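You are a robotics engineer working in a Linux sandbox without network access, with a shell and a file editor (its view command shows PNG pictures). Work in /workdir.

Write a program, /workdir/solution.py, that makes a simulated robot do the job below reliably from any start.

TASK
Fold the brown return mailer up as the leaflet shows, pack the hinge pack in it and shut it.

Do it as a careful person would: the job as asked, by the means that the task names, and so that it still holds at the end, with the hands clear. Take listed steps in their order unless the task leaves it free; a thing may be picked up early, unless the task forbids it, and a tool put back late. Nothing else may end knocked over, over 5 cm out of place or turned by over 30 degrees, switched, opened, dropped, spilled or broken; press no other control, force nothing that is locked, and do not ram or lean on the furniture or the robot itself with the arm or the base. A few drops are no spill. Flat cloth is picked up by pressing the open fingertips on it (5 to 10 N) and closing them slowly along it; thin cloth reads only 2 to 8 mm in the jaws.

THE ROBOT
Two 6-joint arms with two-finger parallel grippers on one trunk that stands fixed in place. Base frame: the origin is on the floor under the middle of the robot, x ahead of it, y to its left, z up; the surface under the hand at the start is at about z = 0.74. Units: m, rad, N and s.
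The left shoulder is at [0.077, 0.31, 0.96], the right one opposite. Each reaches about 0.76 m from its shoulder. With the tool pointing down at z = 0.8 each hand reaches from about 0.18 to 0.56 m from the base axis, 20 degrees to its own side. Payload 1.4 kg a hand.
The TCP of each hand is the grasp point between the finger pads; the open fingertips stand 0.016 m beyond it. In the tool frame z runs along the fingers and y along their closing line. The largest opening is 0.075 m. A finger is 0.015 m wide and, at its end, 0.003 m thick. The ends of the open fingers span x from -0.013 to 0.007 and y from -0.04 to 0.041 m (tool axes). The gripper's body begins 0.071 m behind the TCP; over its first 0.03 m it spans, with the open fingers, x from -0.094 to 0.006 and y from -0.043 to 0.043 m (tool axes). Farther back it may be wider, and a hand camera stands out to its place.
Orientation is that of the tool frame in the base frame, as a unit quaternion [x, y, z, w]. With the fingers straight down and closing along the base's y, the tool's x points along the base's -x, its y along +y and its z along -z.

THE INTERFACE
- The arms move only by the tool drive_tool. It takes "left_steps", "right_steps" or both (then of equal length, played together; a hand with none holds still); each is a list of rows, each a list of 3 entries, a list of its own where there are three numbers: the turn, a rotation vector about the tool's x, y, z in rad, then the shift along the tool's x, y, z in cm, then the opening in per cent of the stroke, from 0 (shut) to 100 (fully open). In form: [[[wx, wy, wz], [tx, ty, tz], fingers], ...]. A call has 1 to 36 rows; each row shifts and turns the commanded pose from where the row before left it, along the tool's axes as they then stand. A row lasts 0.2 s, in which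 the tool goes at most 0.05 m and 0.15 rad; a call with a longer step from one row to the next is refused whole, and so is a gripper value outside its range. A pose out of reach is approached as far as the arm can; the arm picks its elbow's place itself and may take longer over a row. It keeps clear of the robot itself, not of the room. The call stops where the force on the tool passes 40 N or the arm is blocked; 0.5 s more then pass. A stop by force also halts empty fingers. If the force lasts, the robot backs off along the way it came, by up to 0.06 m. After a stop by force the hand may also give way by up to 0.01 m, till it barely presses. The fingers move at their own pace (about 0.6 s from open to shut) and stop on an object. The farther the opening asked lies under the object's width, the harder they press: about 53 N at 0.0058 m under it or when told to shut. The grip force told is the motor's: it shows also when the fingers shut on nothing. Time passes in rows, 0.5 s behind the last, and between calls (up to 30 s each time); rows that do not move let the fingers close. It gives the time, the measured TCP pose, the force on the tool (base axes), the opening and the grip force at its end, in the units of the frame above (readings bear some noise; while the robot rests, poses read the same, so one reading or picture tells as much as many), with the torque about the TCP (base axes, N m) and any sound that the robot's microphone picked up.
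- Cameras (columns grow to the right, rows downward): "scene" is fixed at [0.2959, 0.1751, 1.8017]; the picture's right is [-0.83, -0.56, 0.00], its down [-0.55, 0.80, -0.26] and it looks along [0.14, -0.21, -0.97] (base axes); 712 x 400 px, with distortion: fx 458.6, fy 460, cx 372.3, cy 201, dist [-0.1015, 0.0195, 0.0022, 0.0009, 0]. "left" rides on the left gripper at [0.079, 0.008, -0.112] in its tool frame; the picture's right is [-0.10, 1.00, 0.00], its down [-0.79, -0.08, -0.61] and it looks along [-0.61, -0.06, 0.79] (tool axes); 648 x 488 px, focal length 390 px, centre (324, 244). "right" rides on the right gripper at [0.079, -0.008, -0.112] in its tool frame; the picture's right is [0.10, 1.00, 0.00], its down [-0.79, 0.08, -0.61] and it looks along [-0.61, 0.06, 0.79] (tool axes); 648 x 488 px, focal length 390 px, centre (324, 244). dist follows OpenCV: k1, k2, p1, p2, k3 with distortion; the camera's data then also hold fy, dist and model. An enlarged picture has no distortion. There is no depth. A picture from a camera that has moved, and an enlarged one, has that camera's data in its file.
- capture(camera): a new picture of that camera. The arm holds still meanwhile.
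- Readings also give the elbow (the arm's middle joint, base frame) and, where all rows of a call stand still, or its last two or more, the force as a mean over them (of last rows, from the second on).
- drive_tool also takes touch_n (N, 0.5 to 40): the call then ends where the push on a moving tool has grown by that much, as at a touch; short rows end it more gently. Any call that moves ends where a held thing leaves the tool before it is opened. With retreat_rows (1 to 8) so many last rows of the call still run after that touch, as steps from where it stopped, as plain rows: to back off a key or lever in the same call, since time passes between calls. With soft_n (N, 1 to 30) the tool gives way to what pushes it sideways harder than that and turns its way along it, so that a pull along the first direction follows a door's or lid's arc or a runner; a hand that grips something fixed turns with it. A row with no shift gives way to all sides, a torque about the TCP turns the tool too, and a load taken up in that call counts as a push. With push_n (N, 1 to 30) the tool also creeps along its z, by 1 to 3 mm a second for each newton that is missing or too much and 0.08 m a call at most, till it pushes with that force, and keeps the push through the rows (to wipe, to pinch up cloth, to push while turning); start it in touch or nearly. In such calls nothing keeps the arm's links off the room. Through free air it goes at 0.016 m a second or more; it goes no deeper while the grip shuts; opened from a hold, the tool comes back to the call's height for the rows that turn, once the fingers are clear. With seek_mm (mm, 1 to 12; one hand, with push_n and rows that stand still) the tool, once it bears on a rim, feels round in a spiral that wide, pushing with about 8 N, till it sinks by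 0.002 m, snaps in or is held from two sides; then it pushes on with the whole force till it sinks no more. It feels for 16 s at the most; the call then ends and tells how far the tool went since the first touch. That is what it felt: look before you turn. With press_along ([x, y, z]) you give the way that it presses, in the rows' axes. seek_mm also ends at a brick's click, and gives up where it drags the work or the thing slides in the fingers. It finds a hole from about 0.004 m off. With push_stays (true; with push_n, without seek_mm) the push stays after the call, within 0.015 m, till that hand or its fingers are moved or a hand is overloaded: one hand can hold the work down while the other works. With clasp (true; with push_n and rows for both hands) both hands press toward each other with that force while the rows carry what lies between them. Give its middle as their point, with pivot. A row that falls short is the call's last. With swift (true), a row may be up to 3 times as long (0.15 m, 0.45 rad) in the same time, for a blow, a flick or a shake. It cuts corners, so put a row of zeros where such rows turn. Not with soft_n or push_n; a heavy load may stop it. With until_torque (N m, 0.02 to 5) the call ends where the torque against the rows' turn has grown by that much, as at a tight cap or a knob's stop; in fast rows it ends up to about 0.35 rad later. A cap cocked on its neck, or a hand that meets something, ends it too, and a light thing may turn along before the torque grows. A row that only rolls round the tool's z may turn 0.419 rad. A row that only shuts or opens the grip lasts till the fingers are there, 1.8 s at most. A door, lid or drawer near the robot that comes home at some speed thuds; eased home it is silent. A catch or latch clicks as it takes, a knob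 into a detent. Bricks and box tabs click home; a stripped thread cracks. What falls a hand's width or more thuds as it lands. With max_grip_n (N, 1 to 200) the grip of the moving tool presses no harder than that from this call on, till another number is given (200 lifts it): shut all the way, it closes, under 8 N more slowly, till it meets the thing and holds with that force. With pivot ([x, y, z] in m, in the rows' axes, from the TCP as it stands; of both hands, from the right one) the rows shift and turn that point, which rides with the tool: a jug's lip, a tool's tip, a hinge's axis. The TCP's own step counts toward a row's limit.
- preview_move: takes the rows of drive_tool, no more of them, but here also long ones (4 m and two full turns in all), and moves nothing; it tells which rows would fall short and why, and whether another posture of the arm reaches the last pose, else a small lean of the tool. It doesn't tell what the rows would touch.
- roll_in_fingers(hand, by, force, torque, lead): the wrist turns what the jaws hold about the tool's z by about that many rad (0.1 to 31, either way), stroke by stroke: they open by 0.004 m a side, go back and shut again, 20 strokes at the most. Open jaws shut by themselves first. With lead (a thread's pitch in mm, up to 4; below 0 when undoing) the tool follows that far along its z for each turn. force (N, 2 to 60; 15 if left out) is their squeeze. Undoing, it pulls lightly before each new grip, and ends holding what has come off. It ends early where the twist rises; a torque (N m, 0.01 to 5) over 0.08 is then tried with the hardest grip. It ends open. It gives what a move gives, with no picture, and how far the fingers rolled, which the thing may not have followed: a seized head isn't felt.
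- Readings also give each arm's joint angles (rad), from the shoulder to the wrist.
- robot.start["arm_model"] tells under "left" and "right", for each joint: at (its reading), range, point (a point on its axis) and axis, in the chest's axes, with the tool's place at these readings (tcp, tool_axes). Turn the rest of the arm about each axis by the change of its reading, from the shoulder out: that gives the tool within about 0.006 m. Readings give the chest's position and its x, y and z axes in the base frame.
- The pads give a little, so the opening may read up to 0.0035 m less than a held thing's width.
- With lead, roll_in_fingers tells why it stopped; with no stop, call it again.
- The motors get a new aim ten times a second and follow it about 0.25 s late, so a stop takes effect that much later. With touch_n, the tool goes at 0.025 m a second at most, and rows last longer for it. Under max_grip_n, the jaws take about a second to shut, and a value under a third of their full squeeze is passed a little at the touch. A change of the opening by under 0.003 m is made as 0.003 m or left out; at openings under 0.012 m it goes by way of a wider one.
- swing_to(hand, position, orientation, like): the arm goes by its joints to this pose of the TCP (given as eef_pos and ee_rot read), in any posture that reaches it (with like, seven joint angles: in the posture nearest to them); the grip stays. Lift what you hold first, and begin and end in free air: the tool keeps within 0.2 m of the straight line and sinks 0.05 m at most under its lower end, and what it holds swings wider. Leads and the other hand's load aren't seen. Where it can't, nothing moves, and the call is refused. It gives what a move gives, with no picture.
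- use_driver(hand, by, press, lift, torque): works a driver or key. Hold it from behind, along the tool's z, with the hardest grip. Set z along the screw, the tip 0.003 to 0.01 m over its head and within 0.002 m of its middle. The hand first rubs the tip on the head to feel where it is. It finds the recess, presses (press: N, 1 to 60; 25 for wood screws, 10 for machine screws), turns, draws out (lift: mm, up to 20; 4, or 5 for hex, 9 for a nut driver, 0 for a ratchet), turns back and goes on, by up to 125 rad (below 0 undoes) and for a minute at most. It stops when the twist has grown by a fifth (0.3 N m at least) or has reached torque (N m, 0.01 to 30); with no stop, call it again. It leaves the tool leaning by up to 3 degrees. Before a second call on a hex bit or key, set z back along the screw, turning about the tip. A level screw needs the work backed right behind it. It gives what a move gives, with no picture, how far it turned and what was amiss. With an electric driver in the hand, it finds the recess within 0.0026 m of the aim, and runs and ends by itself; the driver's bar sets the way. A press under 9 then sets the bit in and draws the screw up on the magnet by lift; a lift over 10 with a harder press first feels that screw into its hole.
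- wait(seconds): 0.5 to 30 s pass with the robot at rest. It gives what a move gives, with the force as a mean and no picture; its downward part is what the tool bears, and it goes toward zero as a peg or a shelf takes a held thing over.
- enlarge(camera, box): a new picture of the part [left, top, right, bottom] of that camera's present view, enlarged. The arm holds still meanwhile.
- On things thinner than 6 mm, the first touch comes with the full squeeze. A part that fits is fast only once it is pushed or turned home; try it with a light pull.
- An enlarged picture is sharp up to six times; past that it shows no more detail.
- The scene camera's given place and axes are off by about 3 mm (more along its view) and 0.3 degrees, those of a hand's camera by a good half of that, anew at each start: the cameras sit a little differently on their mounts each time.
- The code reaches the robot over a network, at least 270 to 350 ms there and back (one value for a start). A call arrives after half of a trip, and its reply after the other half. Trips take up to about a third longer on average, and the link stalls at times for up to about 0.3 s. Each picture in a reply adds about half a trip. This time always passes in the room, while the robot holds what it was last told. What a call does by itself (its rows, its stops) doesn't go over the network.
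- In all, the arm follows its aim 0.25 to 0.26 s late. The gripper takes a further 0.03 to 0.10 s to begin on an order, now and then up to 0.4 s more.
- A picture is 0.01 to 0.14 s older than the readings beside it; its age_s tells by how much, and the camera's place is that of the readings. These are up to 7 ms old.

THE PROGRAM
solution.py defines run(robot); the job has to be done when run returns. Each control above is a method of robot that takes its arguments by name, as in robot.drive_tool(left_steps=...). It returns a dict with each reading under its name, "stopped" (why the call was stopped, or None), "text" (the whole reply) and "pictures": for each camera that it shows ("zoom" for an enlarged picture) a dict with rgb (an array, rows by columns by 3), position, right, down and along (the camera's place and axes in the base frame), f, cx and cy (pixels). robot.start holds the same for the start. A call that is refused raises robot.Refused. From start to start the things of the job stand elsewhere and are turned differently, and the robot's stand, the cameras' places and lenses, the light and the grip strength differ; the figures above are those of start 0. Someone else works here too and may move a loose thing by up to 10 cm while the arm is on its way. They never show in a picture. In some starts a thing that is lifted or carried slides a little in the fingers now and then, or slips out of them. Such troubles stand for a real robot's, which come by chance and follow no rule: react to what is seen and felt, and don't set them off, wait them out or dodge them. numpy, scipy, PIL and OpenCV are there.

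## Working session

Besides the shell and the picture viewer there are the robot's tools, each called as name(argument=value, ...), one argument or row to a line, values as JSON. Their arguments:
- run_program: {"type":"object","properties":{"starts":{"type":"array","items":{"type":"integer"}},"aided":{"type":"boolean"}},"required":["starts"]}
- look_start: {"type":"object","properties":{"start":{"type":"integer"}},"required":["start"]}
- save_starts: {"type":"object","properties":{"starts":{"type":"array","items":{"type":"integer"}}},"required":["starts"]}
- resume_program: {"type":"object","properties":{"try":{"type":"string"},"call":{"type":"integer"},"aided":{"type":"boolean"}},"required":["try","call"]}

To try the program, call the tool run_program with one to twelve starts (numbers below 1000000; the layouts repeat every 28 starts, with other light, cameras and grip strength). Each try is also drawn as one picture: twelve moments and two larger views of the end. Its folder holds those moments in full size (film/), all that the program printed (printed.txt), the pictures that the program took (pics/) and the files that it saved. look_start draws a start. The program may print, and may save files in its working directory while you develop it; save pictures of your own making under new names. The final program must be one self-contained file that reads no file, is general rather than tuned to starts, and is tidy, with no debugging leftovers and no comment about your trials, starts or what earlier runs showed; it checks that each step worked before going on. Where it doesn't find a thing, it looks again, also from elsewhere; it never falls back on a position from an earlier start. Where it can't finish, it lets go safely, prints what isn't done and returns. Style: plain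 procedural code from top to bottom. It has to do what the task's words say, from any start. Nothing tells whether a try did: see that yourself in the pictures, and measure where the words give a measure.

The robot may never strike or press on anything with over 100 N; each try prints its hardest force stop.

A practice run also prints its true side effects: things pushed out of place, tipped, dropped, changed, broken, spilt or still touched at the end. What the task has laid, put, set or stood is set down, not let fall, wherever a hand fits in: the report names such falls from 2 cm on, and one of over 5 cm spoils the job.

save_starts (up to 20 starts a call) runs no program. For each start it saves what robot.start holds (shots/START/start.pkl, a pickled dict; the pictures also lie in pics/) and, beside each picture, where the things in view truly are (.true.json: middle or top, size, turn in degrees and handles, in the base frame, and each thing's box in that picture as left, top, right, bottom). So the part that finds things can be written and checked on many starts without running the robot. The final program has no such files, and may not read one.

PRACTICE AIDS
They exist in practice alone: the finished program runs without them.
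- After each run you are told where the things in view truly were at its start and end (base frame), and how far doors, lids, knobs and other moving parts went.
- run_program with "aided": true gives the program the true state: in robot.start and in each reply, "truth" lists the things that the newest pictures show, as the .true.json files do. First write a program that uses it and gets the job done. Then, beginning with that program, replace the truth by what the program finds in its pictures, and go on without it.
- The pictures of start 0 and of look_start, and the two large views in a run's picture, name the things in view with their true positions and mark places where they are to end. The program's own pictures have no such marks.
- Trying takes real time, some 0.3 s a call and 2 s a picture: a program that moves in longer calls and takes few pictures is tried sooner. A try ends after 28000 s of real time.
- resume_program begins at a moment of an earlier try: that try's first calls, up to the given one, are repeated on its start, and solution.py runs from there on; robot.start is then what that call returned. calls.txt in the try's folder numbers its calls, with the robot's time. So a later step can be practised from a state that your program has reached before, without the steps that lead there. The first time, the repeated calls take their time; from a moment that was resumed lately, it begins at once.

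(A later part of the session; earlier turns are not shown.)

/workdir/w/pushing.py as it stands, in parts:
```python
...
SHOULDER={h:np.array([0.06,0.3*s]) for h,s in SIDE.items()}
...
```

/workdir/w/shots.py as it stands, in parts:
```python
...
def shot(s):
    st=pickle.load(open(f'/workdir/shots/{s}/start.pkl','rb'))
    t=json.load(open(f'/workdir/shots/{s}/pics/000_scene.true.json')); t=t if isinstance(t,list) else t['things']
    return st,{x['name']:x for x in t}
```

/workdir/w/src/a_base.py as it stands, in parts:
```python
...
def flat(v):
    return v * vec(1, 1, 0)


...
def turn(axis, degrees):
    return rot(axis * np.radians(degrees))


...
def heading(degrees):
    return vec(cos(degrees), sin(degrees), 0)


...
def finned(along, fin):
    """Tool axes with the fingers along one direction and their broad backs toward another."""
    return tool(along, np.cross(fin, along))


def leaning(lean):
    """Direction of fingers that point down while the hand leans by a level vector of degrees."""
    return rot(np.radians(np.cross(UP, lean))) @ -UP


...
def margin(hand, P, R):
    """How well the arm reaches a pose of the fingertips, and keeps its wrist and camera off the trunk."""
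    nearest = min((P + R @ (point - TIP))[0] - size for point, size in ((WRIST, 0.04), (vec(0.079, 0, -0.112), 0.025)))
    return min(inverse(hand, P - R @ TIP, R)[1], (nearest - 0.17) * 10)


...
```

```bash
cd /workdir; cat w/lid.py; sed -n 95,237p w/core.py
```

```text
from folds import *


def flap_grip(box, hand, flap=0.0, lid=0.0):
    """Tool pose that pinches the tuck flap, folded by an angle, on the upright lid; and the crease's place beside it."""
    out, ex = outward(box, hand), box.axes[:, 0]
    hinge = spot(box, 0, 55, 54.5) + 0.03 * out + turn(ex, lid) @ UP * 0.1044
    Q = turn(ex, lid + flap)
    return hinge + Q @ UP * 0.022, Q @ finned(leaning(55, out), -out), hinge


def wing_pose(box, hand, angle):
    out, ey = outward(box, hand), box.axes[:, 1]
    along, way = out * cos(angle) - ey * sin(angle), -out * sin(angle) - ey * cos(angle)
    P = spot(box, 0, 55.5, 120) + 0.082 * out + 0.036 * along - 0.006 * way
    lean = 52 * out + np.interp(angle, (0, 90, 165), (0, -15, -40)) * ey
    return P, finned(leaning(np.linalg.norm(lean), lean), -out), way


def pack_grip(hand, centre, yaw, fin, tilt, lean):
    """Tool pose across the pack's width; tilt turns the hand about the pack's length, lean along it."""
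    along = heading(yaw) * fin
    return centre * vec(1, 1, 0) + UP * (TABLE + 0.011), turn(heading(yaw), tilt) @ finned(leaning(lean, -along), along)


def choose_grip(box, centre, yaw):
    best = None
    for hand in SIDE:
        for fin in (1, -1):
            for tilt in (0, -8, 8, -15, 15, -22, 22):
                for lean in (0, -12, 12, 24):
                    P, R = pack_grip(hand, centre, yaw, fin, tilt, lean)
                    take = min(margin(hand, P, R), margin(hand, P + 0.06 * UP, R))
                    for flip in (0, 180):
                        turned = azimuth(box.axes[:, 0]) + flip
                        P, R = pack_grip(hand, spot(box, 0, -3), turned, fin, 0, lean)
                        room = min(take, margin(hand, P, R), margin(hand, P + 0.1 * UP, R), 0.2)
                        score = room - 0.004 * abs(tilt) - 0.001 * abs(lean) - 0.0003 * abs((turned - yaw + 180) % 360 - 180)
                        if best is None or score > best[0]:
                            best = score, room, hand, fin, tilt, lean, turned
    return best[1:]


def stow_pack(bot, box, centre, yaw):
    room, hand, fin, tilt, lean, turned = choose_grip(box, centre, yaw)
    log("grip", room, hand, fin, tilt, lean, turned)
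    P, R = pack_grip(hand, centre, yaw, fin, tilt, lean)
    move(bot, hand, swung(bot, hand, goal(bot, hand, P - 0.06 * R[:, 2], R, STROKE)) + [goal(bot, hand, P - 0.025 * R[:, 2], R)], max_grip_n=25)
    settle(bot, hand, P - 0.025 * R[:, 2], R)
    move(bot, hand, [shifted(bot, hand, 0.025 * R[:, 2])] + [shifted(bot, hand, 0.025 * R[:, 2], 0)] * 6, step=0.012)
    note(bot, "gripped", hand)
    P1, R1 = pack_grip(hand, spot(box, 0, -3), turned, fin, 0, lean)
    front = -box.axes[:, 1]
    R1 = turn(np.cross(UP, front), 4) @ R1
    move(bot, hand, [goal(bot, hand, P - 0.04 * R[:, 2] + 0.05 * UP, R)], step=0.025)
    note(bot, "lifted", hand); log(bot.robot.T["hinge pack"])
    move(bot, hand, [goal(bot, hand, P1 + 0.1 * UP + 0.05 * front + 0.16 * outward(box, hand), R1), goal(bot, hand, P1 + 0.09 * UP + 0.04 * front, R1),
                     goal(bot, hand, P1 + 0.07 * UP, R1)], step=0.025)
    settle(bot, hand, P1 + 0.07 * UP, R1)
    note(bot, "over", hand); log(bot.robot.T["hinge pack"])
    move(bot, hand, [shifted(bot, hand, -0.072 * UP)] * 2, step=0.012)
    note(bot, "down", hand); log(bot.robot.T["hinge pack"])
    move(bot, hand, [shifted(bot, hand, 0 * UP, 0.058)] * 3 + [shifted(bot, hand, 0.075 * UP), shifted(bot, hand, 0.09 * UP + 0.04 * front)], step=0.02, max_grip_n=200)
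    park(bot, hand)
    note(bot, "stowed"); log(bot.robot.T["hinge pack"])


def take_flap(bot, box, hand):
    P, R, _ = flap_grip(box, hand)
    move(bot, hand, swung(bot, hand, goal(bot, hand, P - 0.08 * R[:, 2], R, 0.04)) + [goal(bot, hand, P, R)], step=0.03)
    settle(bot, hand, P, R)
    move(bot, hand, [shifted(bot, hand, 0 * UP, 0)] * 3)
    note(bot, "flap taken", hand)
    if gap(bot, hand) < 0.0015:
        raise Trouble("the flap isn't in the jaws")


def brace(bot, box, hand, push=np.zeros(3), at=np.zeros(3), angle=0.0):
    """The aim that holds the box down by its flap against a push at a place."""
    P, R, hinge = flap_grip(box, hand, angle)
    ex, ey, _ = box.axes.T
    moment = np.cross(hinge - at, push)
    moment += ex * (crease_moment(0.156, angle) - moment @ ex)
    force = -push + ey * (0.25 * push @ ey + crease_moment(0.156, angle) / 0.159) - 10 * UP
    return goal(bot, hand, hinge, R, None, force, moment, TIP + R.T @ (hinge - P))


def fold_wing(bot, box, hand):
    holder, out, ey = OTHER[hand], outward(box, hand), box.axes[:, 1]
    P, R, way = wing_pose(box, hand, 0)
    P = P + 0.018 * ey
    drive(bot, {holder: [brace(bot, box, holder)], hand: swung(bot, hand, goal(bot, hand, P + 0.07 * out, R, 0)) + [goal(bot, hand, P, R)]}, step=0.03)
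    note(bot, "behind the wing", holder, hand)
    extra = np.zeros(3)
    for angle in (0, 25, 50, 75, 100, 120, 140, 155, 167, 167):
        P, R, way = wing_pose(box, hand, angle)
        push = way * crease_moment(0.096, angle) / 0.036
        drive(bot, {holder: [brace(bot, box, holder, push, P)], hand: [goal(bot, hand, P, R, None, push + extra)]}, step=0.012, swing=0.1)
        J = jacobian(hand, joints(bot, hand), TIP)[:3]
        extra = extra + 0.9 * np.linalg.solve(J / STIFFNESS @ J.T + 0.001 * np.eye(3), P - where(bot, hand)[0])
        extra *= min(1, 6 / np.linalg.norm(extra))
        note(bot, f"wing {angle}", holder, hand)
    wait(bot, 6)
    drive(bot, {holder: [brace(bot, box, holder)], hand: [goal(bot, hand, *wing_pose(box, hand, a)[:2]) for a in (145, 120, 95, 70)]}, step=0.015)
    move(bot, hand, [shifted(bot, hand, 0.06 * out + 0.02 * UP)])
    note(bot, "wing done", holder, hand)


def crease_flap(bot, box, hand):
    """Twists the flap over while the box rocks back on its rear edge, which adds to what the wrist can turn."""
    ex, ey, _ = box.axes.T
    edge = spot(box, 0, 55.5)

    def twisted(flap, tilt, load=1.0):
        P, R, hinge = flap_grip(box, hand, flap)
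        Q, moment = turn(-ex, tilt), crease_moment(0.156, flap)
        force = -6 * UP + ey * (moment + 0.1 - 6 * 0.159 * sin(tilt)) / (0.159 * cos(tilt))
        return goal(bot, hand, edge + Q @ (hinge - edge), Q @ R, None, force * load, ex * moment * load, TIP + R.T @ (hinge - P))

    for angles in ((15, 0), (35, 3), (55, 8), (78, 16), (96, 25), (110, 33), (118, 40), (118, 40)):
        move(bot, hand, [twisted(*angles)], step=0.012, swing=0.1)
        note(bot, f"twist {angles}", hand)
    move(bot, hand, [twisted(*angles, 0.3) for angles in ((100, 30), (82, 18), (68, 6), (62, 0))], step=0.012, swing=0.1)
    note(bot, "eased", hand)


LEAD_LIMIT = vec(10, 10, 8, 3.5, 3.5, 1.0) / STIFFNESS


def follow(bot, poses, leads, gain=0.8):
    """One step to poses (place, axes, opening), given by hand; leads gathers what the soft joints have to be aimed beyond them."""
    wanted = {hand: inverse(hand, *goal(bot, hand, P, R)[:2])[0] for hand, (P, R, _) in poses.items()}
    drive(bot, {hand: [(*forward(hand, np.clip(q + leads[hand], LOW + 0.02, HIGH - 0.02)), poses[hand][2])] for hand, q in wanted.items()},
          step=0.015, swing=0.1, holding=False)
    for hand, q in wanted.items():
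        leads[hand] = np.clip(leads[hand] + gain * (q - joints(bot, hand)), -LEAD_LIMIT, LEAD_LIMIT)


def flap_pose(box, lid, flap, lean, opening, reach=36):
    """The front fingertip on the flap's face, the rear finger over its crease."""
    ex, ey, _ = box.axes.T
    e = lambda angle: UP * cos(angle) - ey * sin(angle)
    tip = spot(box, 0, 54.5, 54.5) + 0.1044 * e(lid) + reach / 1000 * e(lid + flap) - 0.003 * e(lid + flap + 90)
    R = finned(-e(lean) - 0.3 * ex, -ex)
    return tip + e(lean - 90) * (opening / 2000 + 0.0015), R, opening / 1000


def lid_pose(box, lid, lean, opening):
    """The rear fingertip on the lid, near its front edge."""
    ex, ey, _ = box.axes.T
    e = lambda angle: UP * cos(angle) - ey * sin(angle)
    tip = spot(box, 0, 54.5, 54.5) + 0.088 * e(lid) - 0.002 * e(lid + 90)
    return tip - e(lean - 90) * opening / 2000, finned(-e(lean) - 0.3 * ex, -ex), opening / 1000


def stop_pose(box):
    ex, ey, _ = box.axes.T
    lean = 48 * ey + 22 * ex
    return spot(box, 0, 58, 44), finned(leaning(np.linalg.norm(lean), lean), -ex), 0


TUCK_PATH = vec((14, 54, 14, 48), (20, 70, 14, 48), (28, 88, 18, 46), (38, 104, 28, 40), (48, 112, 42, 36), (57, 114, 50, 33), (66, 111, 52, 33))


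def between(path, count):
    return [a + (b - a) * i / count for a, b in zip(path, path[1:]) for i in range(count)] + [path[-1]]


def shut_lid(bot, box):
    ex, ey, _ = box.axes.T
    P, R, opening = flap_pose(box, *TUCK_PATH[0])
    S, Q, _ = stop_pose(box)
    drive(bot, {"left": swung(bot, "left", goal(bot, "left", P + 0.045 * UP - 0.01 * ey, R, opening)) + [goal(bot, "left", P + 0.018 * UP, R)],
                "right": swung(bot, "right", goal(bot, "right", S + 0.06 * ey + 0.04 * UP, Q, 0)) + [goal(bot, "right", S + 0.01 * ey, Q)]}, step=0.03)
    leads = {hand: np.zeros(6) for hand in SIDE}
    for away in (0.014, 0.009, 0.004):
        follow(bot, {"left": (P + away * UP, R, opening), "right": (S + away / 2 * ey, Q, 0)}, leads)
    note(bot, "ready", "left", "right")
    for i, state in enumerate(between(TUCK_PATH, 4)):
        P, R, opening = flap_pose(box, *state)
        P = P + ey * np.clip((where(bot, "right")[0] - S) @ ey, 0, 0.008)
        follow(bot, {"left": (P, R, opening), "right": (S, Q, 0)}, leads)
        note(bot, f"{I(state[:2])} miss {I(box.axes.T @ (P - where(bot, 'left')[0]) * 1000)}", "left", "right")
    press_lid(bot, box, leads)


def press_lid(bot, box, leads):
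    ex, ey, _ = box.axes.T
    S, Q, _ = stop_pose(box)
    for state in between(vec((68, 52, 30), (72, 48, 30), (74, 36, 33), (77, 24, 38), (84, 18, 41), (93, 15, 41), (94, 15, 41)), 2):
        P, R, opening = lid_pose(box, *state)
        follow(bot, {"left": (P + 0.003 * ey, R, opening), "right": (S, Q, 0)}, leads)
        note(bot, f"{I(state[:2])} miss {I(box.axes.T @ (P - where(bot, 'left')[0]) * 1000)}", "left", "right")
    move(bot, "left", [slack(bot, "left"), slack(bot, "left", 0.03 * UP)], step=0.008)
    note(bot, "up", "left")
    move(bot, "right", [slack(bot, "right"), slack(bot, "right", 0.03 * ey), slack(bot, "right", 0.05 * ey + 0.05 * UP)])
    move(bot, "left", [slack(bot, "left", 0.06 * UP)])
    park(bot, "left", "right")
    note(bot, "shut")
    return np.array(columns).T


def margin(hand, P, R):
    return inverse(hand, P - R @ TIP, R)[1]


def tool(along, closing):
    """Tool axes with the fingers along one direction and the closing line as near another as may be."""
    z = unit(along)
    y = unit(closing - z * (closing @ z))
    return np.stack([np.cross(y, z), y, z], 1)


def finned(along, fin):
    """Tool axes with the fingers along one direction and their broad backs toward another."""
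    return tool(along, np.cross(fin, along))


def leaning(degrees, toward):
    """Direction of fingers that point down while the hand leans toward a level direction."""
    return -UP * cos(degrees) - unit(toward) * sin(degrees)


def fingertip(R, side, gap):
    """The tool point at the inner edge of the fingertip that lies toward a direction."""
    return TIP + vec(0, np.sign(R[:, 1] @ side) * gap / 2, 0)


def read_pose(bot, hand):
    return np.array(bot.reply[hand + "_eef_pos"]), Rotation.from_quat(bot.reply[hand + "_ee_rot"]).as_matrix()


def joints(bot, hand):
    return inverse(hand, *read_pose(bot, hand))[0]


def where(bot, hand, point=TIP):
    """Calibrated place of a tool point, and the tool's axes."""
    p, R = forward(hand, joints(bot, hand) + bot.offset[hand])
    return p + R @ point, R


def gap(bot, hand):
    return bot.reply[hand + "_finger_gap"]


def goal(bot, hand, P, R, opening=None, force=None, moment=None, point=TIP):
    """The aim that brings a tool point to P while the soft arm exerts a force and a moment there."""
    q, room = inverse(hand, P - R @ point, R)
    if room < -0.02:
        raise Trouble(f"the {hand} hand can't reach {np.round(P, 3)} {np.round(q, 2)} {room:.2f}")
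    wrench = np.r_[np.zeros(3) if force is None else force, np.zeros(3) if moment is None else moment]
    if wrench.any():
        q = q + jacobian(hand, q, point).T @ wrench / STIFFNESS
    return (*forward(hand, np.clip(q - bot.offset[hand], LOW + 0.02, HIGH - 0.02)), opening)


def rows_for(bot, hand, path, step, swing):
    p0, R0 = bot.aim[hand]
    rows = []
    for p1, R1, opening in path:
        if opening is not None:
            bot.opening[hand] = float(np.clip(opening / STROKE * 100, 0, 100))
        spin = Rotation.from_matrix(R0.T @ R1).as_rotvec()
        count = int(max(1, np.ceil(np.linalg.norm(p1 - p0) / step), np.ceil(np.linalg.norm(spin) / swing)))
        for i in range(count):
            shift = (R0 @ rot(spin * i / count)).T @ (p1 - p0) / count
            rows.append([(spin / count).tolist(), (shift * 100).tolist(), bot.opening[hand]])
        p0, R0 = p1, R1
    bot.aim[hand] = p0, R0
    return rows


def drive(bot, paths, step=0.04, swing=0.13, holding=True, **options):
    """Plays the paths, given by hand, together."""
    rows = {hand: rows_for(bot, hand, path, step, swing) for hand, path in paths.items()}
    count = max(len(r) for r in rows.values())
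    for hand in rows:
        rows[hand] += [[[0, 0, 0], [0, 0, 0], bot.opening[hand]]] * (count - len(rows[hand]))
    for i in range(0, count, 36):
        bot.reply = bot.robot.drive_tool(**{hand + "_steps": r[i:i + 36] for hand, r in rows.items()}, **options)
        bot.clicks += bot.reply["text"].count("click")
        if bot.reply["stopped"] or "out of reach" in bot.reply["text"]:
            for hand in rows:
                bot.aim[hand] = read_pose(bot, hand)
            if "left the tool" in bot.reply["text"] and not holding:
                return drive(bot, {hand: path[-1:] for hand, path in paths.items()}, step, swing, **options)
            raise Trouble("a move was cut short")


def move(bot, hand, path, **options):
    drive(bot, {hand: path}, **options)


def swung(bot, hand, end):
    """A path by the joints from the present aim to another."""
    q0, q1 = inverse(hand, *bot.aim[hand])[0], inverse(hand, *end[:2])[0]
    count = int(np.abs(q1 - q0).max() / 0.25) + 1
    return [(*forward(hand, q0 + (q1 - q0) * i / count), end[2]) for i in range(1, count)] + [end]


def settle(bot, hand, P, R, point=TIP):
    """In free air, takes out what the joints' friction leaves of the way to a pose."""
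    for _ in range(2):
        miss = P - where(bot, hand, point)[0]
        if np.linalg.norm(miss) < 0.0015:
            break
        want = inverse(hand, P - R @ point, R)[0] - bot.offset[hand]
        q = inverse(hand, *bot.aim[hand])[0] + want - joints(bot, hand)
        move(bot, hand, [(*forward(hand, q), None)])


def shifted(bot, hand, shift, opening=None):
    p, R = bot.aim[hand]
    return p + shift, R, opening


def slack(bot, hand, shift=np.zeros(3), opening=None):
    """The aim that lets the hand's push go, shifted."""
    p, R = read_pose(bot, hand)
    return p + shift, R, opening


def wait(bot, seconds):
    bot.reply = bot.robot.wait(seconds=seconds)


def park(bot, *hands):
    drive(bot, {hand: swung(bot, hand, goal(bot, hand, vec(0.30, 0.36 * SIDE[hand], 0.92), finned(-UP, heading(0))))
                for hand in hands})


def begin(robot):
    bot = SimpleNamespace(robot=robot, reply=robot.start, clicks=0, offset={hand: np.zeros(6) for hand in SIDE})
    bot.aim = {hand: read_pose(bot, hand) for hand in SIDE}
    bot.opening = {hand: 100.0 for hand in SIDE}
    return bot


def spot(box, x, y, z=0.0):
    """The place of a point given in mm in the box's frame."""
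    return box.origin + box.axes @ vec(x, y, z) / 1000
```

```bash
cd /workdir; cat w/dv.py w/pushing.py; sed -n 1,60p w/steps.py; cat w/L w/t.py w/shots.py w/calfit.py
```

```text
import pickle, core
from core import *
from lib import proj
LOG=open('log.txt','w')
def log(*a): print(*a,file=LOG,flush=True)
def I(v): return '('+' '.join('%.0f'%x for x in v)+')'
OFF={'left':np.radians([0.3,-0.7,2.2,-2.4,0.5,-0.7]),'right':np.radians([0.7,-0.7,1.6,-2.4,1.1,1.0])}
SHORT={'front wall':'F','back wall':'B','lid':'Lid','tuck flap':'Flap'}
class Spy:
    """counts calls, keeps truth and state for resuming"""
    def __init__(s,robot): s.r=robot; s.start=robot.start; s.n=0; s.T={}; s.now={}; s.hist={}; s.take(robot.start); s.bot=None; s.box=None; s.verbose=False; s.scene=robot.start.get('pictures',{}).get('scene')
    def take(s,r):
        t=r.get('truth')
        if t:
            if isinstance(t,dict): t=t.get('things',t)
            s.now={x['name'].replace('brown return mailer','').strip():x for x in t}; s.T.update(s.now)
    def __getattr__(s,name):
        def f(**kw):
            r=getattr(s.r,name)(**kw); s.n+=1; s.take(r)
            if 'clock' in r:
                s.hist[round(r['clock'],1)]=(s.n,dict(s.bot.aim),dict(s.bot.opening),dict(s.bot.offset),pickle.dumps(s.box)); pickle.dump(s.hist,open('hist.pkl','wb'))
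                extra=[l[-130:] for l in r['text'].split('\n') if not l.startswith(('clock','left_','right_','chest','right joints','left joints','truth','stops so far'))]
                if name=='drive_tool' and extra: log(f'  [{s.n}] !!',' / '.join(extra))
            return r
        return f
def angles(bot):
    S=bot.robot; ab=lambda n:SHORT.get(n) or ''.join(w[0] for w in n.split()).upper()
    o=' '.join(f"{ab(n)}={x['now']:.0f}" for n,x in sorted(S.now.items()) if 'now' in x and abs(x['now'])>2.9)
    if '' in S.now: m=S.now['']; o+=' |%.0f %.0f %.0f y%.0f t%.0f'%(*(np.array(m['centre'])*1000),m['yaw'],m['tilt'])
    return o
def exerted(bot,h,point=TIP):
    q=joints(bot,h); return np.linalg.solve(jacobian(h,q,point).T,STIFFNESS*(inverse(h,*bot.aim[h])[0]-q))
def note(bot,tag,*hands):
    box=bot.robot.box; o=f'[{bot.robot.n}] {tag}'
    for h in hands: o+=f" {h[0]}{I(box.axes.T@(where(bot,h)[0]-box.origin)*1000)} f{I(box.axes.T@exerted(bot,h)[:3])} g{gap(bot,h)*1000:.0f}"
    log(o,angles(bot))
def truebox(bot,box=None):
    m=bot.robot.T['']; box=box or SimpleNamespace(); box.origin=vec(*m['centre'][:2],TABLE); box.axes=turn(UP,m['yaw']); bot.robot.box=box; return box
def cap(bot,cam):
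    r=bot.robot.capture(camera=cam)
    if cam=='scene': bot.robot.scene=r['pictures'][cam]
    return r['pictures'][cam]
def zoom(bot,P=None,half=0.15):
    S=bot.robot
    if S.scene is None: cap(bot,'scene')
    if P is None: P=spot(S.box,0,20,40)
    c=S.scene; u=proj(c,P); k=half*c['f']/np.linalg.norm(P-c['position'])
    return S.enlarge(camera='scene',box=[max(0,int(u[0]-k*1.3)),max(0,int(u[1]-k)),min(712,int(u[0]+k*1.3)),min(400,int(u[1]+k))])['pictures']['zoom']
def start(robot,run=None,call=None):
    S=Spy(robot); bot=begin(S); S.bot=bot; bot.offset=dict(OFF)
    if run:
        H=pickle.load(open(f'/workdir/runs/{run}/hist.pkl','rb')); t=min(H,key=lambda t:abs(t-robot.start['clock']))
        S.n,bot.aim,bot.opening,bot.offset,bx=H[t]; S.box=pickle.loads(bx); S.hist={k:v for k,v in H.items() if k<=t}; S.n=call or S.n; log('resumed',S.n,t,robot.start['clock'])
        cap(bot,'scene')
    return bot
core.note=note
def push_to(bot,box,x,y,yaw0):
    import pushing as PU, steps
    for k in range(8):
        truebox(bot,box); o=box.origin[:2]; yaw=np.radians(azimuth(box.axes[:,0])); goals=[(vec(x,y),np.radians(yaw0))]
        if PU.miss(o,yaw,goals)<0.012: break
        h,path,n,o1,y1=PU.plan(o,yaw,goals,0.2,vec(*bot.robot.T['hinge pack']['centre'][:2]))
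        R,depth=steps.stroke_pose(h,path)
        P=lambda p,z:goal(bot,h,vec(p[0],p[1],TABLE+z),R,0); d=unit(path[-1]-path[-2])*0.004
        move(bot,h,swung(bot,h,P(path[0],0.05))+[P(path[0],0.01)])
        move(bot,h,[P(p,-depth) for p in path[:-1]]+[P(path[-1]+d,-depth)]*2+[P(path[-1]-d,0.01),P(path[-1]-d,0.06)],step=0.015); park(bot,h); note(bot,'pushed')
    truebox(bot,box)
import numpy as np, cv2
from kin import *
HALF=[(0,-96),(8,-99),(11,-107),(91,-107),(91,-105),(116,-103),(140.5,-88),(140.5,-60),(140.5,-55.8),(147.8,-55.8),(147.8,-51.5),(205.2,-48.6),
      (205.2,48.6),(147.8,51.5),(147.8,55.8),(140.5,55.8),(140.5,88),(116,103),(91,105),(91,108),(83,110.5),(96,114),(108,124),(119,139),(127,153.5),(127,191),(83,206),(83,213.8),(78,213.8),(78,239),(72,254),(56,260.6),(0,260.6)]
OUTLINE=np.array(HALF+[(-x,y) for x,y in HALF[-2:0:-1]])/1000
CENTROID=np.array([0,0.0535]); GYRATION=0.15
def turn2(a):
    c,s=np.cos(a),np.sin(a); return np.stack([np.stack([c,-s],-1),np.stack([s,c],-1)],-2)
def strokes():
    spots=[((35,-107),(0,1)),((70,-107),(0,1)),((105,-104),(-0.08,1)),((140.5,-78),(-1,0)),((140.5,78),(-1,0)),((184,-50),(0,1)),((184,50),(0,-1)),
           ((207,0),(-1,0)),((207,-30),(-1,0)),((207,30),(-1,0)),((127,172),(-1,0)),((108,197),(-0.32,-0.95)),((115,133),(-0.8,0.6)),((78,232),(-1,0)),((40,260.6),(0,-1)),((0,260.6),(0,-1))]
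    spots+=[((-p[0],p[1]),(-n[0],n[1])) for p,n in spots if p[0]]
    out=[]
    for p,n in spots:
        p=np.array(p)/1000; n=np.array(n,float); r=p-CENTROID
        for a in (-0.3,0,0.3):
            f=turn2(a)@n; w=(r[0]*f[1]-r[1]*f[0])/GYRATION**2+1e-6
            speed=np.linalg.norm(f+w*np.array([-r[1],r[0]]))
            for length in (0.012,0.02,0.03,0.045,0.06,0.08,0.1,0.125,0.15,0.18):
                t=np.linspace(0,length/speed,5); pole=CENTROID+np.array([-f[1],f[0]])/w
                shift=pole-turn2(w*t)@pole
                out.append((w*t,shift,shift+turn2(w*t)@p,p-n*0.02,n))
    return [np.array(x) for x in zip(*out)]
TURNS,SHIFTS,PATHS,ENTRIES,NORMALS=strokes()
SHOULDER={h:np.array([0.06,0.3*s]) for h,s in SIDE.items()}
def options(o,yaw,edge,pack):
    M=turn2(yaw); path=o+np.concatenate([ENTRIES[:,None],PATHS],1)@M.T
    reach=np.array([np.linalg.norm(path-SHOULDER[h],axis=2).max(1) for h in SIDE])
    os_=o+SHIFTS@M.T; yaws=yaw+TURNS
    c=os_+turn2(yaws)@CENTROID
    ok=(reach.min(0)<0.6)&(path[:,:,0].min(1)>max(edge+0.025,0.235))&(c[:,:,0].min(1)>edge+0.10)&(c[:,:,0].max(1)<max(c[0,0,0]+0.01,edge+0.28))
    if pack is not None:
        local=((pack-os_)[...,None,:]@turn2(yaws))[...,0,:]
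        gap=np.linalg.norm(local[:,:,None]-OUTLINE,axis=3).min(2)
        ok&=(gap.min(1)>min(0.08,gap[0,0]-0.002))&(np.linalg.norm(path-pack,axis=2).min(1)>0.11)
    return ok,os_[:,-1],yaws[:,-1],path,reach.argmin(0)
def miss(o,yaw,goals):
    best=np.inf
    for go,gy in goals:
        d=(o+turn2(yaw)@CENTROID)-(go+turn2(gy)@CENTROID); a=(yaw-gy+np.pi)%(2*np.pi)-np.pi
        best=np.minimum(best,np.sqrt(d[...,0]**2+(0.5*d[...,1])**2+(0.16*a)**2))
    return best
def plan(o,yaw,goals,edge,pack):
    ok,o1,y1,path,hand=options(o,yaw,edge,pack)
    first=np.where(ok,miss(o1,y1,goals),np.inf); best=None
    order=np.argsort(first); order=order[np.isfinite(first[order])]
    for i in np.r_[order[:25],order[25::12]]:
        ok2,o2,y2,_,_=options(o1[i],y1[i],edge,None)
        score=min(first[i],np.where(ok2,miss(o2,y2,goals),np.inf).min()+0.003)+0.25*first[i]
        if best is None or score<best[0]: best=(score,i)
    if best is None: return None
    i=best[1]
    return list(SIDE)[hand[i]],path[i],turn2(yaw)@NORMALS[i],o1[i],y1[i]
if __name__=='__main__':
    import json,glob,time
    XE=dict(zip(range(28),[.205,.25,.2,.205,.3,.25,.2,.3,.205,.25,.2,.2,.3,.25,.2,.2,.3,.2,.25,.2,.25,.2,.25,.2,.2,.3,.2,.25]))
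    rng=np.random.default_rng(0)
    for s in range(28):
        t=json.load(open(glob.glob(f'/workdir/shots/{s}/**/*scene*.true.json',recursive=True)[0])); t=t if isinstance(t,list) else t['things']
        d={x['name']:x for x in t}; o=np.array(d['brown return mailer']['centre'][:2]); yaw=np.radians(d['brown return mailer']['yaw'])
        e=XE[s]; goals=[(np.array([e+0.155,-0.02]),np.pi)]; pack=np.array([0.6,d['hinge pack']['centre'][1]+0.13]); t0=time.time()
        for k in range(25):
            if miss(o,yaw,goals)<0.012: break
            h,path,n,o,yaw=plan(o,yaw,goals,e,pack); o=o+rng.normal(0,0.004,2); yaw+=rng.normal(0,0.02)
        print(s,k,np.round(o,3),round(np.degrees(yaw)),round(time.time()-t0,1),end=' | ')
from dev import *
import pushing as PU
ez=A(0,0,1)
def azim(v): return np.degrees(np.arctan2(v[1],v[0]))
def push_blank(b,goals,XE,pack):
    last=None; R=hand_R(0); b.both(*[[(A(0.30,0.36*SIDE[h],0.93),R,0)] for h in SIDE])
    for k in range(14):
        b.frame(); o=b.o[:2]; yaw=np.radians(b.yaw); m=PU.miss(o,yaw,goals)
        if m<0.012: break
        pl=PU.plan(o,yaw,goals,XE,pack)
        if pl is None: log('no stroke'); raise Abort()
        h,path,n,o1,y1=pl
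        if last and last!=h: home(b,last)
        last=h; sh=PU.SHOULDER[h]; far=np.linalg.norm(path-sh,axis=1).max(); rad=azim(path[3]-sh)
        R,depth=stroke_pose(h,path)
        P=lambda p,z:(at(A(p[0],p[1],TABLE+z),R),R,0)
        p0=b.cmd[h][0].copy(); p0[2]=max(p0[2],0.80)
        d=path[-1]-path[-2]; d*=0.004/np.linalg.norm(d)
        b.move(h,[(p0,b.cmd[h][1],0),P(path[0],0.04),P(path[0],0.01)],step=0.03)
        b.move(h,[P(path[0],-depth)]+[P(p,-depth) for p in path[1:-1]]+[P(path[-1]+d,-depth),P(path[-1]+d,-depth),P(path[-1]-d,0.01),P(path[-1]-d,0.04)],f'push->{I(o1*1000)} {np.degrees(y1):.0f} d{depth*1000:.0f}',step=0.015)
    if last: home(b,last)
def home(b,h):
    s=SIDE[h]; p0=b.cmd[h][0].copy(); p0[2]=max(p0[2],0.85); R=hand_R(0)
    b.move(h,[(p0,b.cmd[h][1],None),(A(0.30,0.36*s,0.93),R,None)])

def about(pose,C,axis,deg):
    Q=rot(axis*np.radians(deg)); return (C+Q@(pose[0]-C),Q@pose[1],None)
def aim(h,P,z,y,fin=None):
    """tool along z, closing along +-y; the roll that the arm likes best"""
    Rs=[np.stack([np.cross(k*y,z),k*y,z],1) for k in (1,-1)]
    if fin is not None: return max(Rs,key=lambda R:-R[:,0]@fin)
    return max(Rs,key=lambda R:ik(h,at(P,R),R)[1])
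def catch_poses(h,E,u,L,deep=27,g=0.06,dip=30):
    a=np.radians(dip); z=u*np.cos(a)-ez*np.sin(a); n=u*np.sin(a)+ez*np.cos(a)
    R=aim(h,E,z,n); low=lambda g:(0,-np.sign(R[:,1]@n)*g/2,TIP); G=g/0.00075
    P=lambda du,dz:(at(E+u*du/1000+ez*dz/1000,R,low(g)),R,G)
    T=E+u*L/1000-z*(L-deep)/1000+ez*0.002
    shut=[(at(T,R,low(k)),R,k/0.00075) for k in (0.05,0.04,0.03,0.02,0.01)]+[(at(T,R,low(0.003)),R,0)]*4
    return [P(-25,60),P(-15,25)],[P(-13,4)],[P(deep+3,6)],shut
def carry(b,h,o,yaw,lift=0.0,n=4):
    p,R=b.cmd[h]; d=(yaw-b.yaw+180)%360-180; out=[]
    for t in np.linspace(0,1,n+1)[1:]:
        Q=rot(ez*np.radians(d*t)); out.append((b.o+(o-b.o)*t+Q@(p-b.o)+ez*lift*t,Q@R,None))
    b.o,b.yaw,b.Rb=o,yaw,rot(ez*np.radians(yaw))
    return out
def shifted(b,h,d,g=None): return (b.cmd[h][0]+d,b.cmd[h][1],g)
def lever_catch(b):
    b.frame(); ex,ey,_=b.Rb.T
    Rp=hand_R(-60,35,0); R0=hand_R(-60,20,0); P=b.B(-40,-93,3)
    b.move('left',[(at(A(P[0]+0.09,P[1],0.81),R0),R0,0),(at(P+A(0.02,0,0.025),Rp),Rp,0),(at(P+ez*0.004,Rp),Rp,0)],'over',step=0.03)
    h='right'; near,down,slide,shut=catch_poses(h,b.B(127,172,0),-ex,45)
    b.move(h,near); b.move(h,down,'down',step=0.015); b.cap(h)
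    b.move('left',[(at(P-ez*0.018,Rp),Rp,0)],'lever',step=0.004); b.cap(h); b.cap('scene')
    if b.T['']['tilt']<5: raise Abort()
    b.move(h,slide,'in',step=0.015); b.cap(h)
    b.move('left',[(at(P+ez*0.004,Rp),Rp,0)],'unlever',step=0.004)
    b.move('left',[(at(P+A(0.02,0,0.025),Rp),Rp,0),(at(A(P[0]+0.09,P[1],0.81),R0),R0,0)]); home(b,'left')
    b.move(h,shut,'pinch'); b.cap(h)
def wrench_cmd(h,P,R,F,M,off,g=None):
    p=at(P,R,off); q=ik(h,p,R)[0]
#!/bin/bash
cat $(ls -d /workdir/runs/* | tail -1)/log.txt | sed -E "${2:-s/ (L|R)(BE|FE|IW|OW|WT)=[0-9]+//g; s/ (B|F)=(8[89]|90)//g}" | cut -c1-${1:-230}
from shots import *; from final import *; import time
def undist(c):
    K=np.array([[c['f'],0,c['cx']-.5],[0,c['fy'],c['cy']-.5],[0,0,1]]); k=1.5; N=np.array([[c['f']*k,0,c['cx']*k-.5],[0,c['f']*k,c['cy']*k-.5],[0,0,1]])
    m=cv2.initUndistortRectifyMap(K,c['dist'],None,N,(int(712*k),int(400*k)),cv2.CV_32F)
    return dict(c,rgb=cv2.remap(c['rgb'],*m,cv2.INTER_CUBIC),f=c['f']*k,cx=c['cx']*k,cy=c['cy']*k)
bot=SimpleNamespace(offset={h:np.zeros(6) for h in SIDE},mount={h:np.zeros(6) for h in ('left','right','scene')})
for s in range(40):
    st,d=shot(s); v=view_of(bot,'scene',undist(st['pictures']['scene'])); t0=time.time(); o=f'{s}'
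    for f,n,per in ((spot_blank,'brown return mailer',360),(spot_pack,'hinge pack',180)):
        b=f(bot,v); m=d[n]
        if b is None: o+=' NONE'; continue
        r=fit(bot,[v],b,LYING,reach=0.012); e=(r.thing.origin-m['centre'])[:2]*1000
        o+=' | %.0f %.0f y%.1f sh%.2f n%d'%(*e,(yaw_of(r.thing)-m['yaw']+per/2)%per-per/2,r.share,len(r.agreeing))
    print(o,'%.1fs'%(time.time()-t0),end='\n' if s%2 else '     ')
import pickle,glob,json,numpy as np
def shot(s):
    st=pickle.load(open(f'/workdir/shots/{s}/start.pkl','rb'))
    t=json.load(open(f'/workdir/shots/{s}/pics/000_scene.true.json')); t=t if isinstance(t,list) else t['things']
    return st,{x['name']:x for x in t}
import pickle,cv2,numpy as np,sys
from lib import *; from model import *; from kin import *
from pushing import OUTLINE
from scipy.optimize import least_squares
from scipy.ndimage import map_coordinates
def samples(poly,step=0.005):
    P=[];N=[]
    for a,b in zip(poly,np.roll(poly,-1,0)):
        L=np.linalg.norm(b-a)
        if L<0.008: continue
        d=(b-a)/L; n=max(1,int((L-0.004)/step))
        for t in (np.arange(n)+0.5)/n: P.append(a+d*(0.002+t*(L-0.004))); N.append([d[1],-d[0]])
    return np.array(P),np.array(N)
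SP,SN=samples(OUTLINE)
def moved(c,x,C):
    Q=rot(x[3:]); d=dict(c); d['position']=C+Q@(c['position']-C)+x[:3]
    for k in ('right','down','along'): d[k]=Q@c[k]
    return d
def chroma(rgb):
    f=cv2.GaussianBlur(rgb.astype(np.float32),(0,0),1.0)+1; lin=f**2.2
    k=np.log(f[...,0]/f[...,2]); return k,f.sum(2)/3
def fit(c,o,Rb,C):
    k,g=chroma(c['rgb']); x=np.zeros(6)
    N=np.c_[SN,0*SN[:,0]]@Rb.T; P=o+np.c_[SP,0*SP[:,0]]@Rb.T
    P[:,2]+=np.where(((c['position']-P)*N).sum(1)>0,0.0002,0.0028)
    for rng in (30,20,12,6,4):
        d=moved(c,x,C); u=proj(d,P); t=proj(d,P+np.cross([0,0,1],N)*1e-3)-u; t/=np.linalg.norm(t,axis=1)[:,None]
        n=np.c_[t[:,1],-t[:,0]]; n*=np.sign(((proj(d,P+N*1e-3)-u)*n).sum(1))[:,None]
        s=np.arange(-rng-4,rng+4.1,0.5); U=u[:,None]+s[None,:,None]*n[:,None]
        pr=map_coordinates(k,[U[...,1]-.5,U[...,0]-.5],order=1,cval=np.nan); gg=map_coordinates(g,[U[...,1]-.5,U[...,0]-.5],order=1,cval=0)
        e=(pr[:,4:-12]+pr[:,:-16]-pr[:,12:-4]-pr[:,16:])/2; e=np.nan_to_num(e); e[(pr[:,12:-4]<0.2)|(pr[:,16:]<0.2)|(pr[:,:-16]<0.3)]=0
        e2=np.nan_to_num(pr[:,6:-10]-pr[:,10:-6]); sc=np.where(e>0.03,e+e2,0)
        j=sc.argmax(1); ok=(sc.max(1)>0.08)&((P-d['position'])@d['along']>0.02); M=u+s[8:-8][j][:,None]*n
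        f=lambda x:np.r_[((proj(moved(c,x,C),P[ok])-M[ok])*n[ok]).sum(1),x[:3]/0.02,x[3:]/0.1]
        r=least_squares(f,x,loss='cauchy',f_scale=max(0.7,rng/6),x_scale=[.01]*3+[.05]*3); x=r.x
    J=r.jac; return x,np.sqrt(np.diag(np.linalg.inv(J.T@J))),ok.sum(),np.median(np.abs(r.fun))
if __name__=='__main__':
  for st in (24,52):
    D=pickle.load(open(f'/workdir/runs/033_start{st}/cal.pkl','rb')); out=[]
    for h,c,r,cmd,T in D:
        o=np.array([*T['centre'][:2],0.74]); Rb=rot([0,0,np.radians(T['yaw'])]); p=np.array(r[h+'_eef_pos']); R=Rot.from_quat(r[h+'_ee_rot']).as_matrix()
        x,sd,n,res=fit(c,o,Rb,p); out.append((h,p,R,np.array(r[h+'_joint angles'])[[0,1,3,4,5,6]],x,sd,n,res,cmd))
        if st==24: print(h[0],np.round(x[:3]*1000).astype(int),np.round(np.degrees(x[3:]),1),'sd %.1f %.1f'%(sd[:3].max()*1000,np.degrees(sd[3:].max())),n,round(res,2))
    pickle.dump(out,open(f'cal{st}.pkl','wb'))
```

```bash
cd /workdir; grep -n -A14 "def stroke_pose" w/steps.py; grep -n -A5 "def hand_R" w/*.py; cat > w/t.py <<'E'
from shots import *; from final import *
def grip(c,yaw,fin,tilt,lean,off):
    along=heading(yaw)*fin
    return flat(c)+off*heading(yaw)+UP*(TABLE+0.011), turn(heading(yaw),tilt)@finned(leaning(-lean*along),along)
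for s in range(28):
    st,d=shot(s); p=d['hinge pack']; c=vec(*p['centre']); m=d['brown return mailer']
    best=None
    for h in SIDE:
      for tilt in (0,-5,5,-10,10,-15,15,-20,20,-25,25,-30,30):
        for fin,lean,off in product((1,-1),(-30,-15,0,15,30,40,50),(-.015,0,.015)):
            P,R=grip(c,p['yaw'],fin,tilt,lean,off); r=min(margin(h,P,R),margin(h,P-0.04*R[:,2],R))
            if r>0.03 and (best is None or abs(tilt)+abs(lean)*.05<best[0]): best=(abs(tilt)+abs(lean)*.05,h[0],tilt,lean)
    print(s,np.round(c[:2],2),round(p['yaw']),'%.2f'%np.linalg.norm(flat(c-SHOULDER['left'])),best and best[1:],'B',np.round(m['centre'][:2],2),round(m['yaw']),end='\n' if s%2 else '   ')
print(d.keys(),p)
E
cd w; python3 t.py
```

```text
93:def stroke_pose(h,path):
94-    sh=PU.SHOULDER[h]; rad=azim(path[3]-sh); d=np.r_[path[-1]-path[1],0]; d/=np.linalg.norm(d); best=None
95-    for lean in (0,10,20,30):
96-        for fin in range(-90,91,30):
97-            R=hand_R(rad+fin,lean,rad+180); score=-0.015*lean-0.001*abs(fin); den=9
98-            for p in (path[0],path[-1]):
99-                P=A(p[0],p[1],TABLE); q,m=ik(h,at(P+ez*0.04,R),R); J=jac(h,q); Jt=J[:3]+np.cross(J[3:].T,R[:,2]*TIP).T
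100-                C=Jt/K@Jt.T*1000; den=min(den,C[2,2]-1.1*C[2]@d)
101-                score-=20*max(0,0.15-m)+200*max(0,0.18-(at(P,R)+HAND@R.T)[:,0].min())
102-            score+=min(den,1.5)
103-            if best is None or score>best[0]: best=(score,R,den)
104-    return best[1],np.clip(best[2]*0.003,0.004,0.008)
w/dev.py:10:def hand_R(fin,lean=0,toward=0):
w/dev.py-11-    """fin azimuth (deg); body leans by lean deg toward azimuth toward"""
w/dev.py-12-    R=rot([0,0,np.radians(fin)])@np.diag([-1.,1,-1])
w/dev.py-13-    t=np.radians(toward)
w/dev.py-14-    return rot(np.radians(lean)*A(-np.sin(t),np.cos(t),0))@R
w/dev.py-15-class Bot:
0 [0.51 0.19] -88 0.46 ('l', 0, 0) B [ 0.4 -0.1] -95   1 [0.63 0.13] -91 0.60 ('l', 10, 40) B [ 0.45 -0.13] -120
2 [0.57 0.07] -89 0.56 ('l', 0, -15) B [ 0.36 -0.15] 15   3 [0.55 0.18] -89 0.50 ('l', 0, 0) B [ 0.4  -0.06] -105
4 [0.66 0.15] -92 0.62 ('l', 20, 0) B [ 0.47 -0.08] -94   5 [0.6  0.22] -90 0.55 ('l', 5, 0) B [0.46 0.02] -110
6 [0.58 0.24] -89 0.53 ('l', 0, 0) B [ 0.4  -0.06] 28   7 [0.66 0.14] -90 0.62 ('l', 20, 0) B [ 0.49 -0.16] -172
8 [0.53 0.02] -88 0.55 ('l', 0, -15) B [ 0.4  -0.24] -112   9 [0.61 0.24] -89 0.55 ('l', 5, 0) B [0.43 0.  ] -150
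10 [0.52 0.12] -89 0.49 ('l', 0, 0) B [ 0.37 -0.1 ] -123   11 [ 0.56 -0.01] -88 0.58 ('l', 0, -15) B [ 0.39 -0.24] 33
12 [0.69 0.05] -89 0.67 ('l', 25, 40) B [ 0.48 -0.22] -23   13 [0.63 0.09] -88 0.61 ('l', 10, -30) B [ 0.42 -0.09] 122
14 [0.58 0.1 ] -93 0.55 ('l', 0, -15) B [ 0.45 -0.2 ] 112   15 [0.55 0.21] -90 0.49 ('l', 0, 0) B [ 0.38 -0.05] -76
16 [0.68 0.08] -88 0.65 ('l', 20, 40) B [ 0.46 -0.17] -57   17 [0.56 0.01] -88 0.57 ('l', 0, -15) B [ 0.4  -0.25] -107
18 [0.63 0.19] -91 0.58 ('l', 10, 0) B [ 0.42 -0.1 ] -37   19 [0.59 0.16] -89 0.55 ('l', 0, -15) B [ 0.45 -0.06] -97
20 [0.64 0.25] -93 0.58 ('l', 15, 0) B [ 0.48 -0.01] -76   21 [0.58 0.07] -89 0.57 ('l', 0, -15) B [ 0.38 -0.15] -116
22 [0.62 0.19] -88 0.57 ('l', 5, -15) B [ 0.42 -0.09] -93   23 [0.57 0.12] -89 0.54 ('l', 0, 0) B [ 0.4  -0.16] -165
24 [0.57 0.25] -89 0.52 ('l', 0, 0) B [ 0.45 -0.07] 175   25 [0.69 0.02] -89 0.69 ('l', 30, 40) B [ 0.46 -0.24] -78
26 [0.57 0.06] -89 0.57 ('l', 0, -15) B [ 0.45 -0.12] -86   27 [0.61 0.15] -87 0.57 ('l', 5, -15) B [ 0.44 -0.1 ] -58
dict_keys(['brown return mailer', 'hinge pack', 'brown return mailer inside', 'brown return mailer front wall', 'brown return mailer right front ear', 'brown return mailer left front ear', 'brown return mailer right outer wall', 'brown return mailer right wall top', 'brown return mailer left outer wall', 'brown return mailer right inner wall', 'brown return mailer back wall', 'brown return mailer left wall top', 'brown return mailer right back ear', 'brown return mailer left inner wall', 'brown return mailer left back ear', 'brown return mailer lid']) {'name': 'hinge pack', 'centre': [0.611, 0.147, 0.753], 'size': [0.1, 0.052, 0.026], 'yaw': -87.0, 'tilt': 0, 'foot_top_z': [0.74, 0.766], 'box': [276, 221, 324, 268]}
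```

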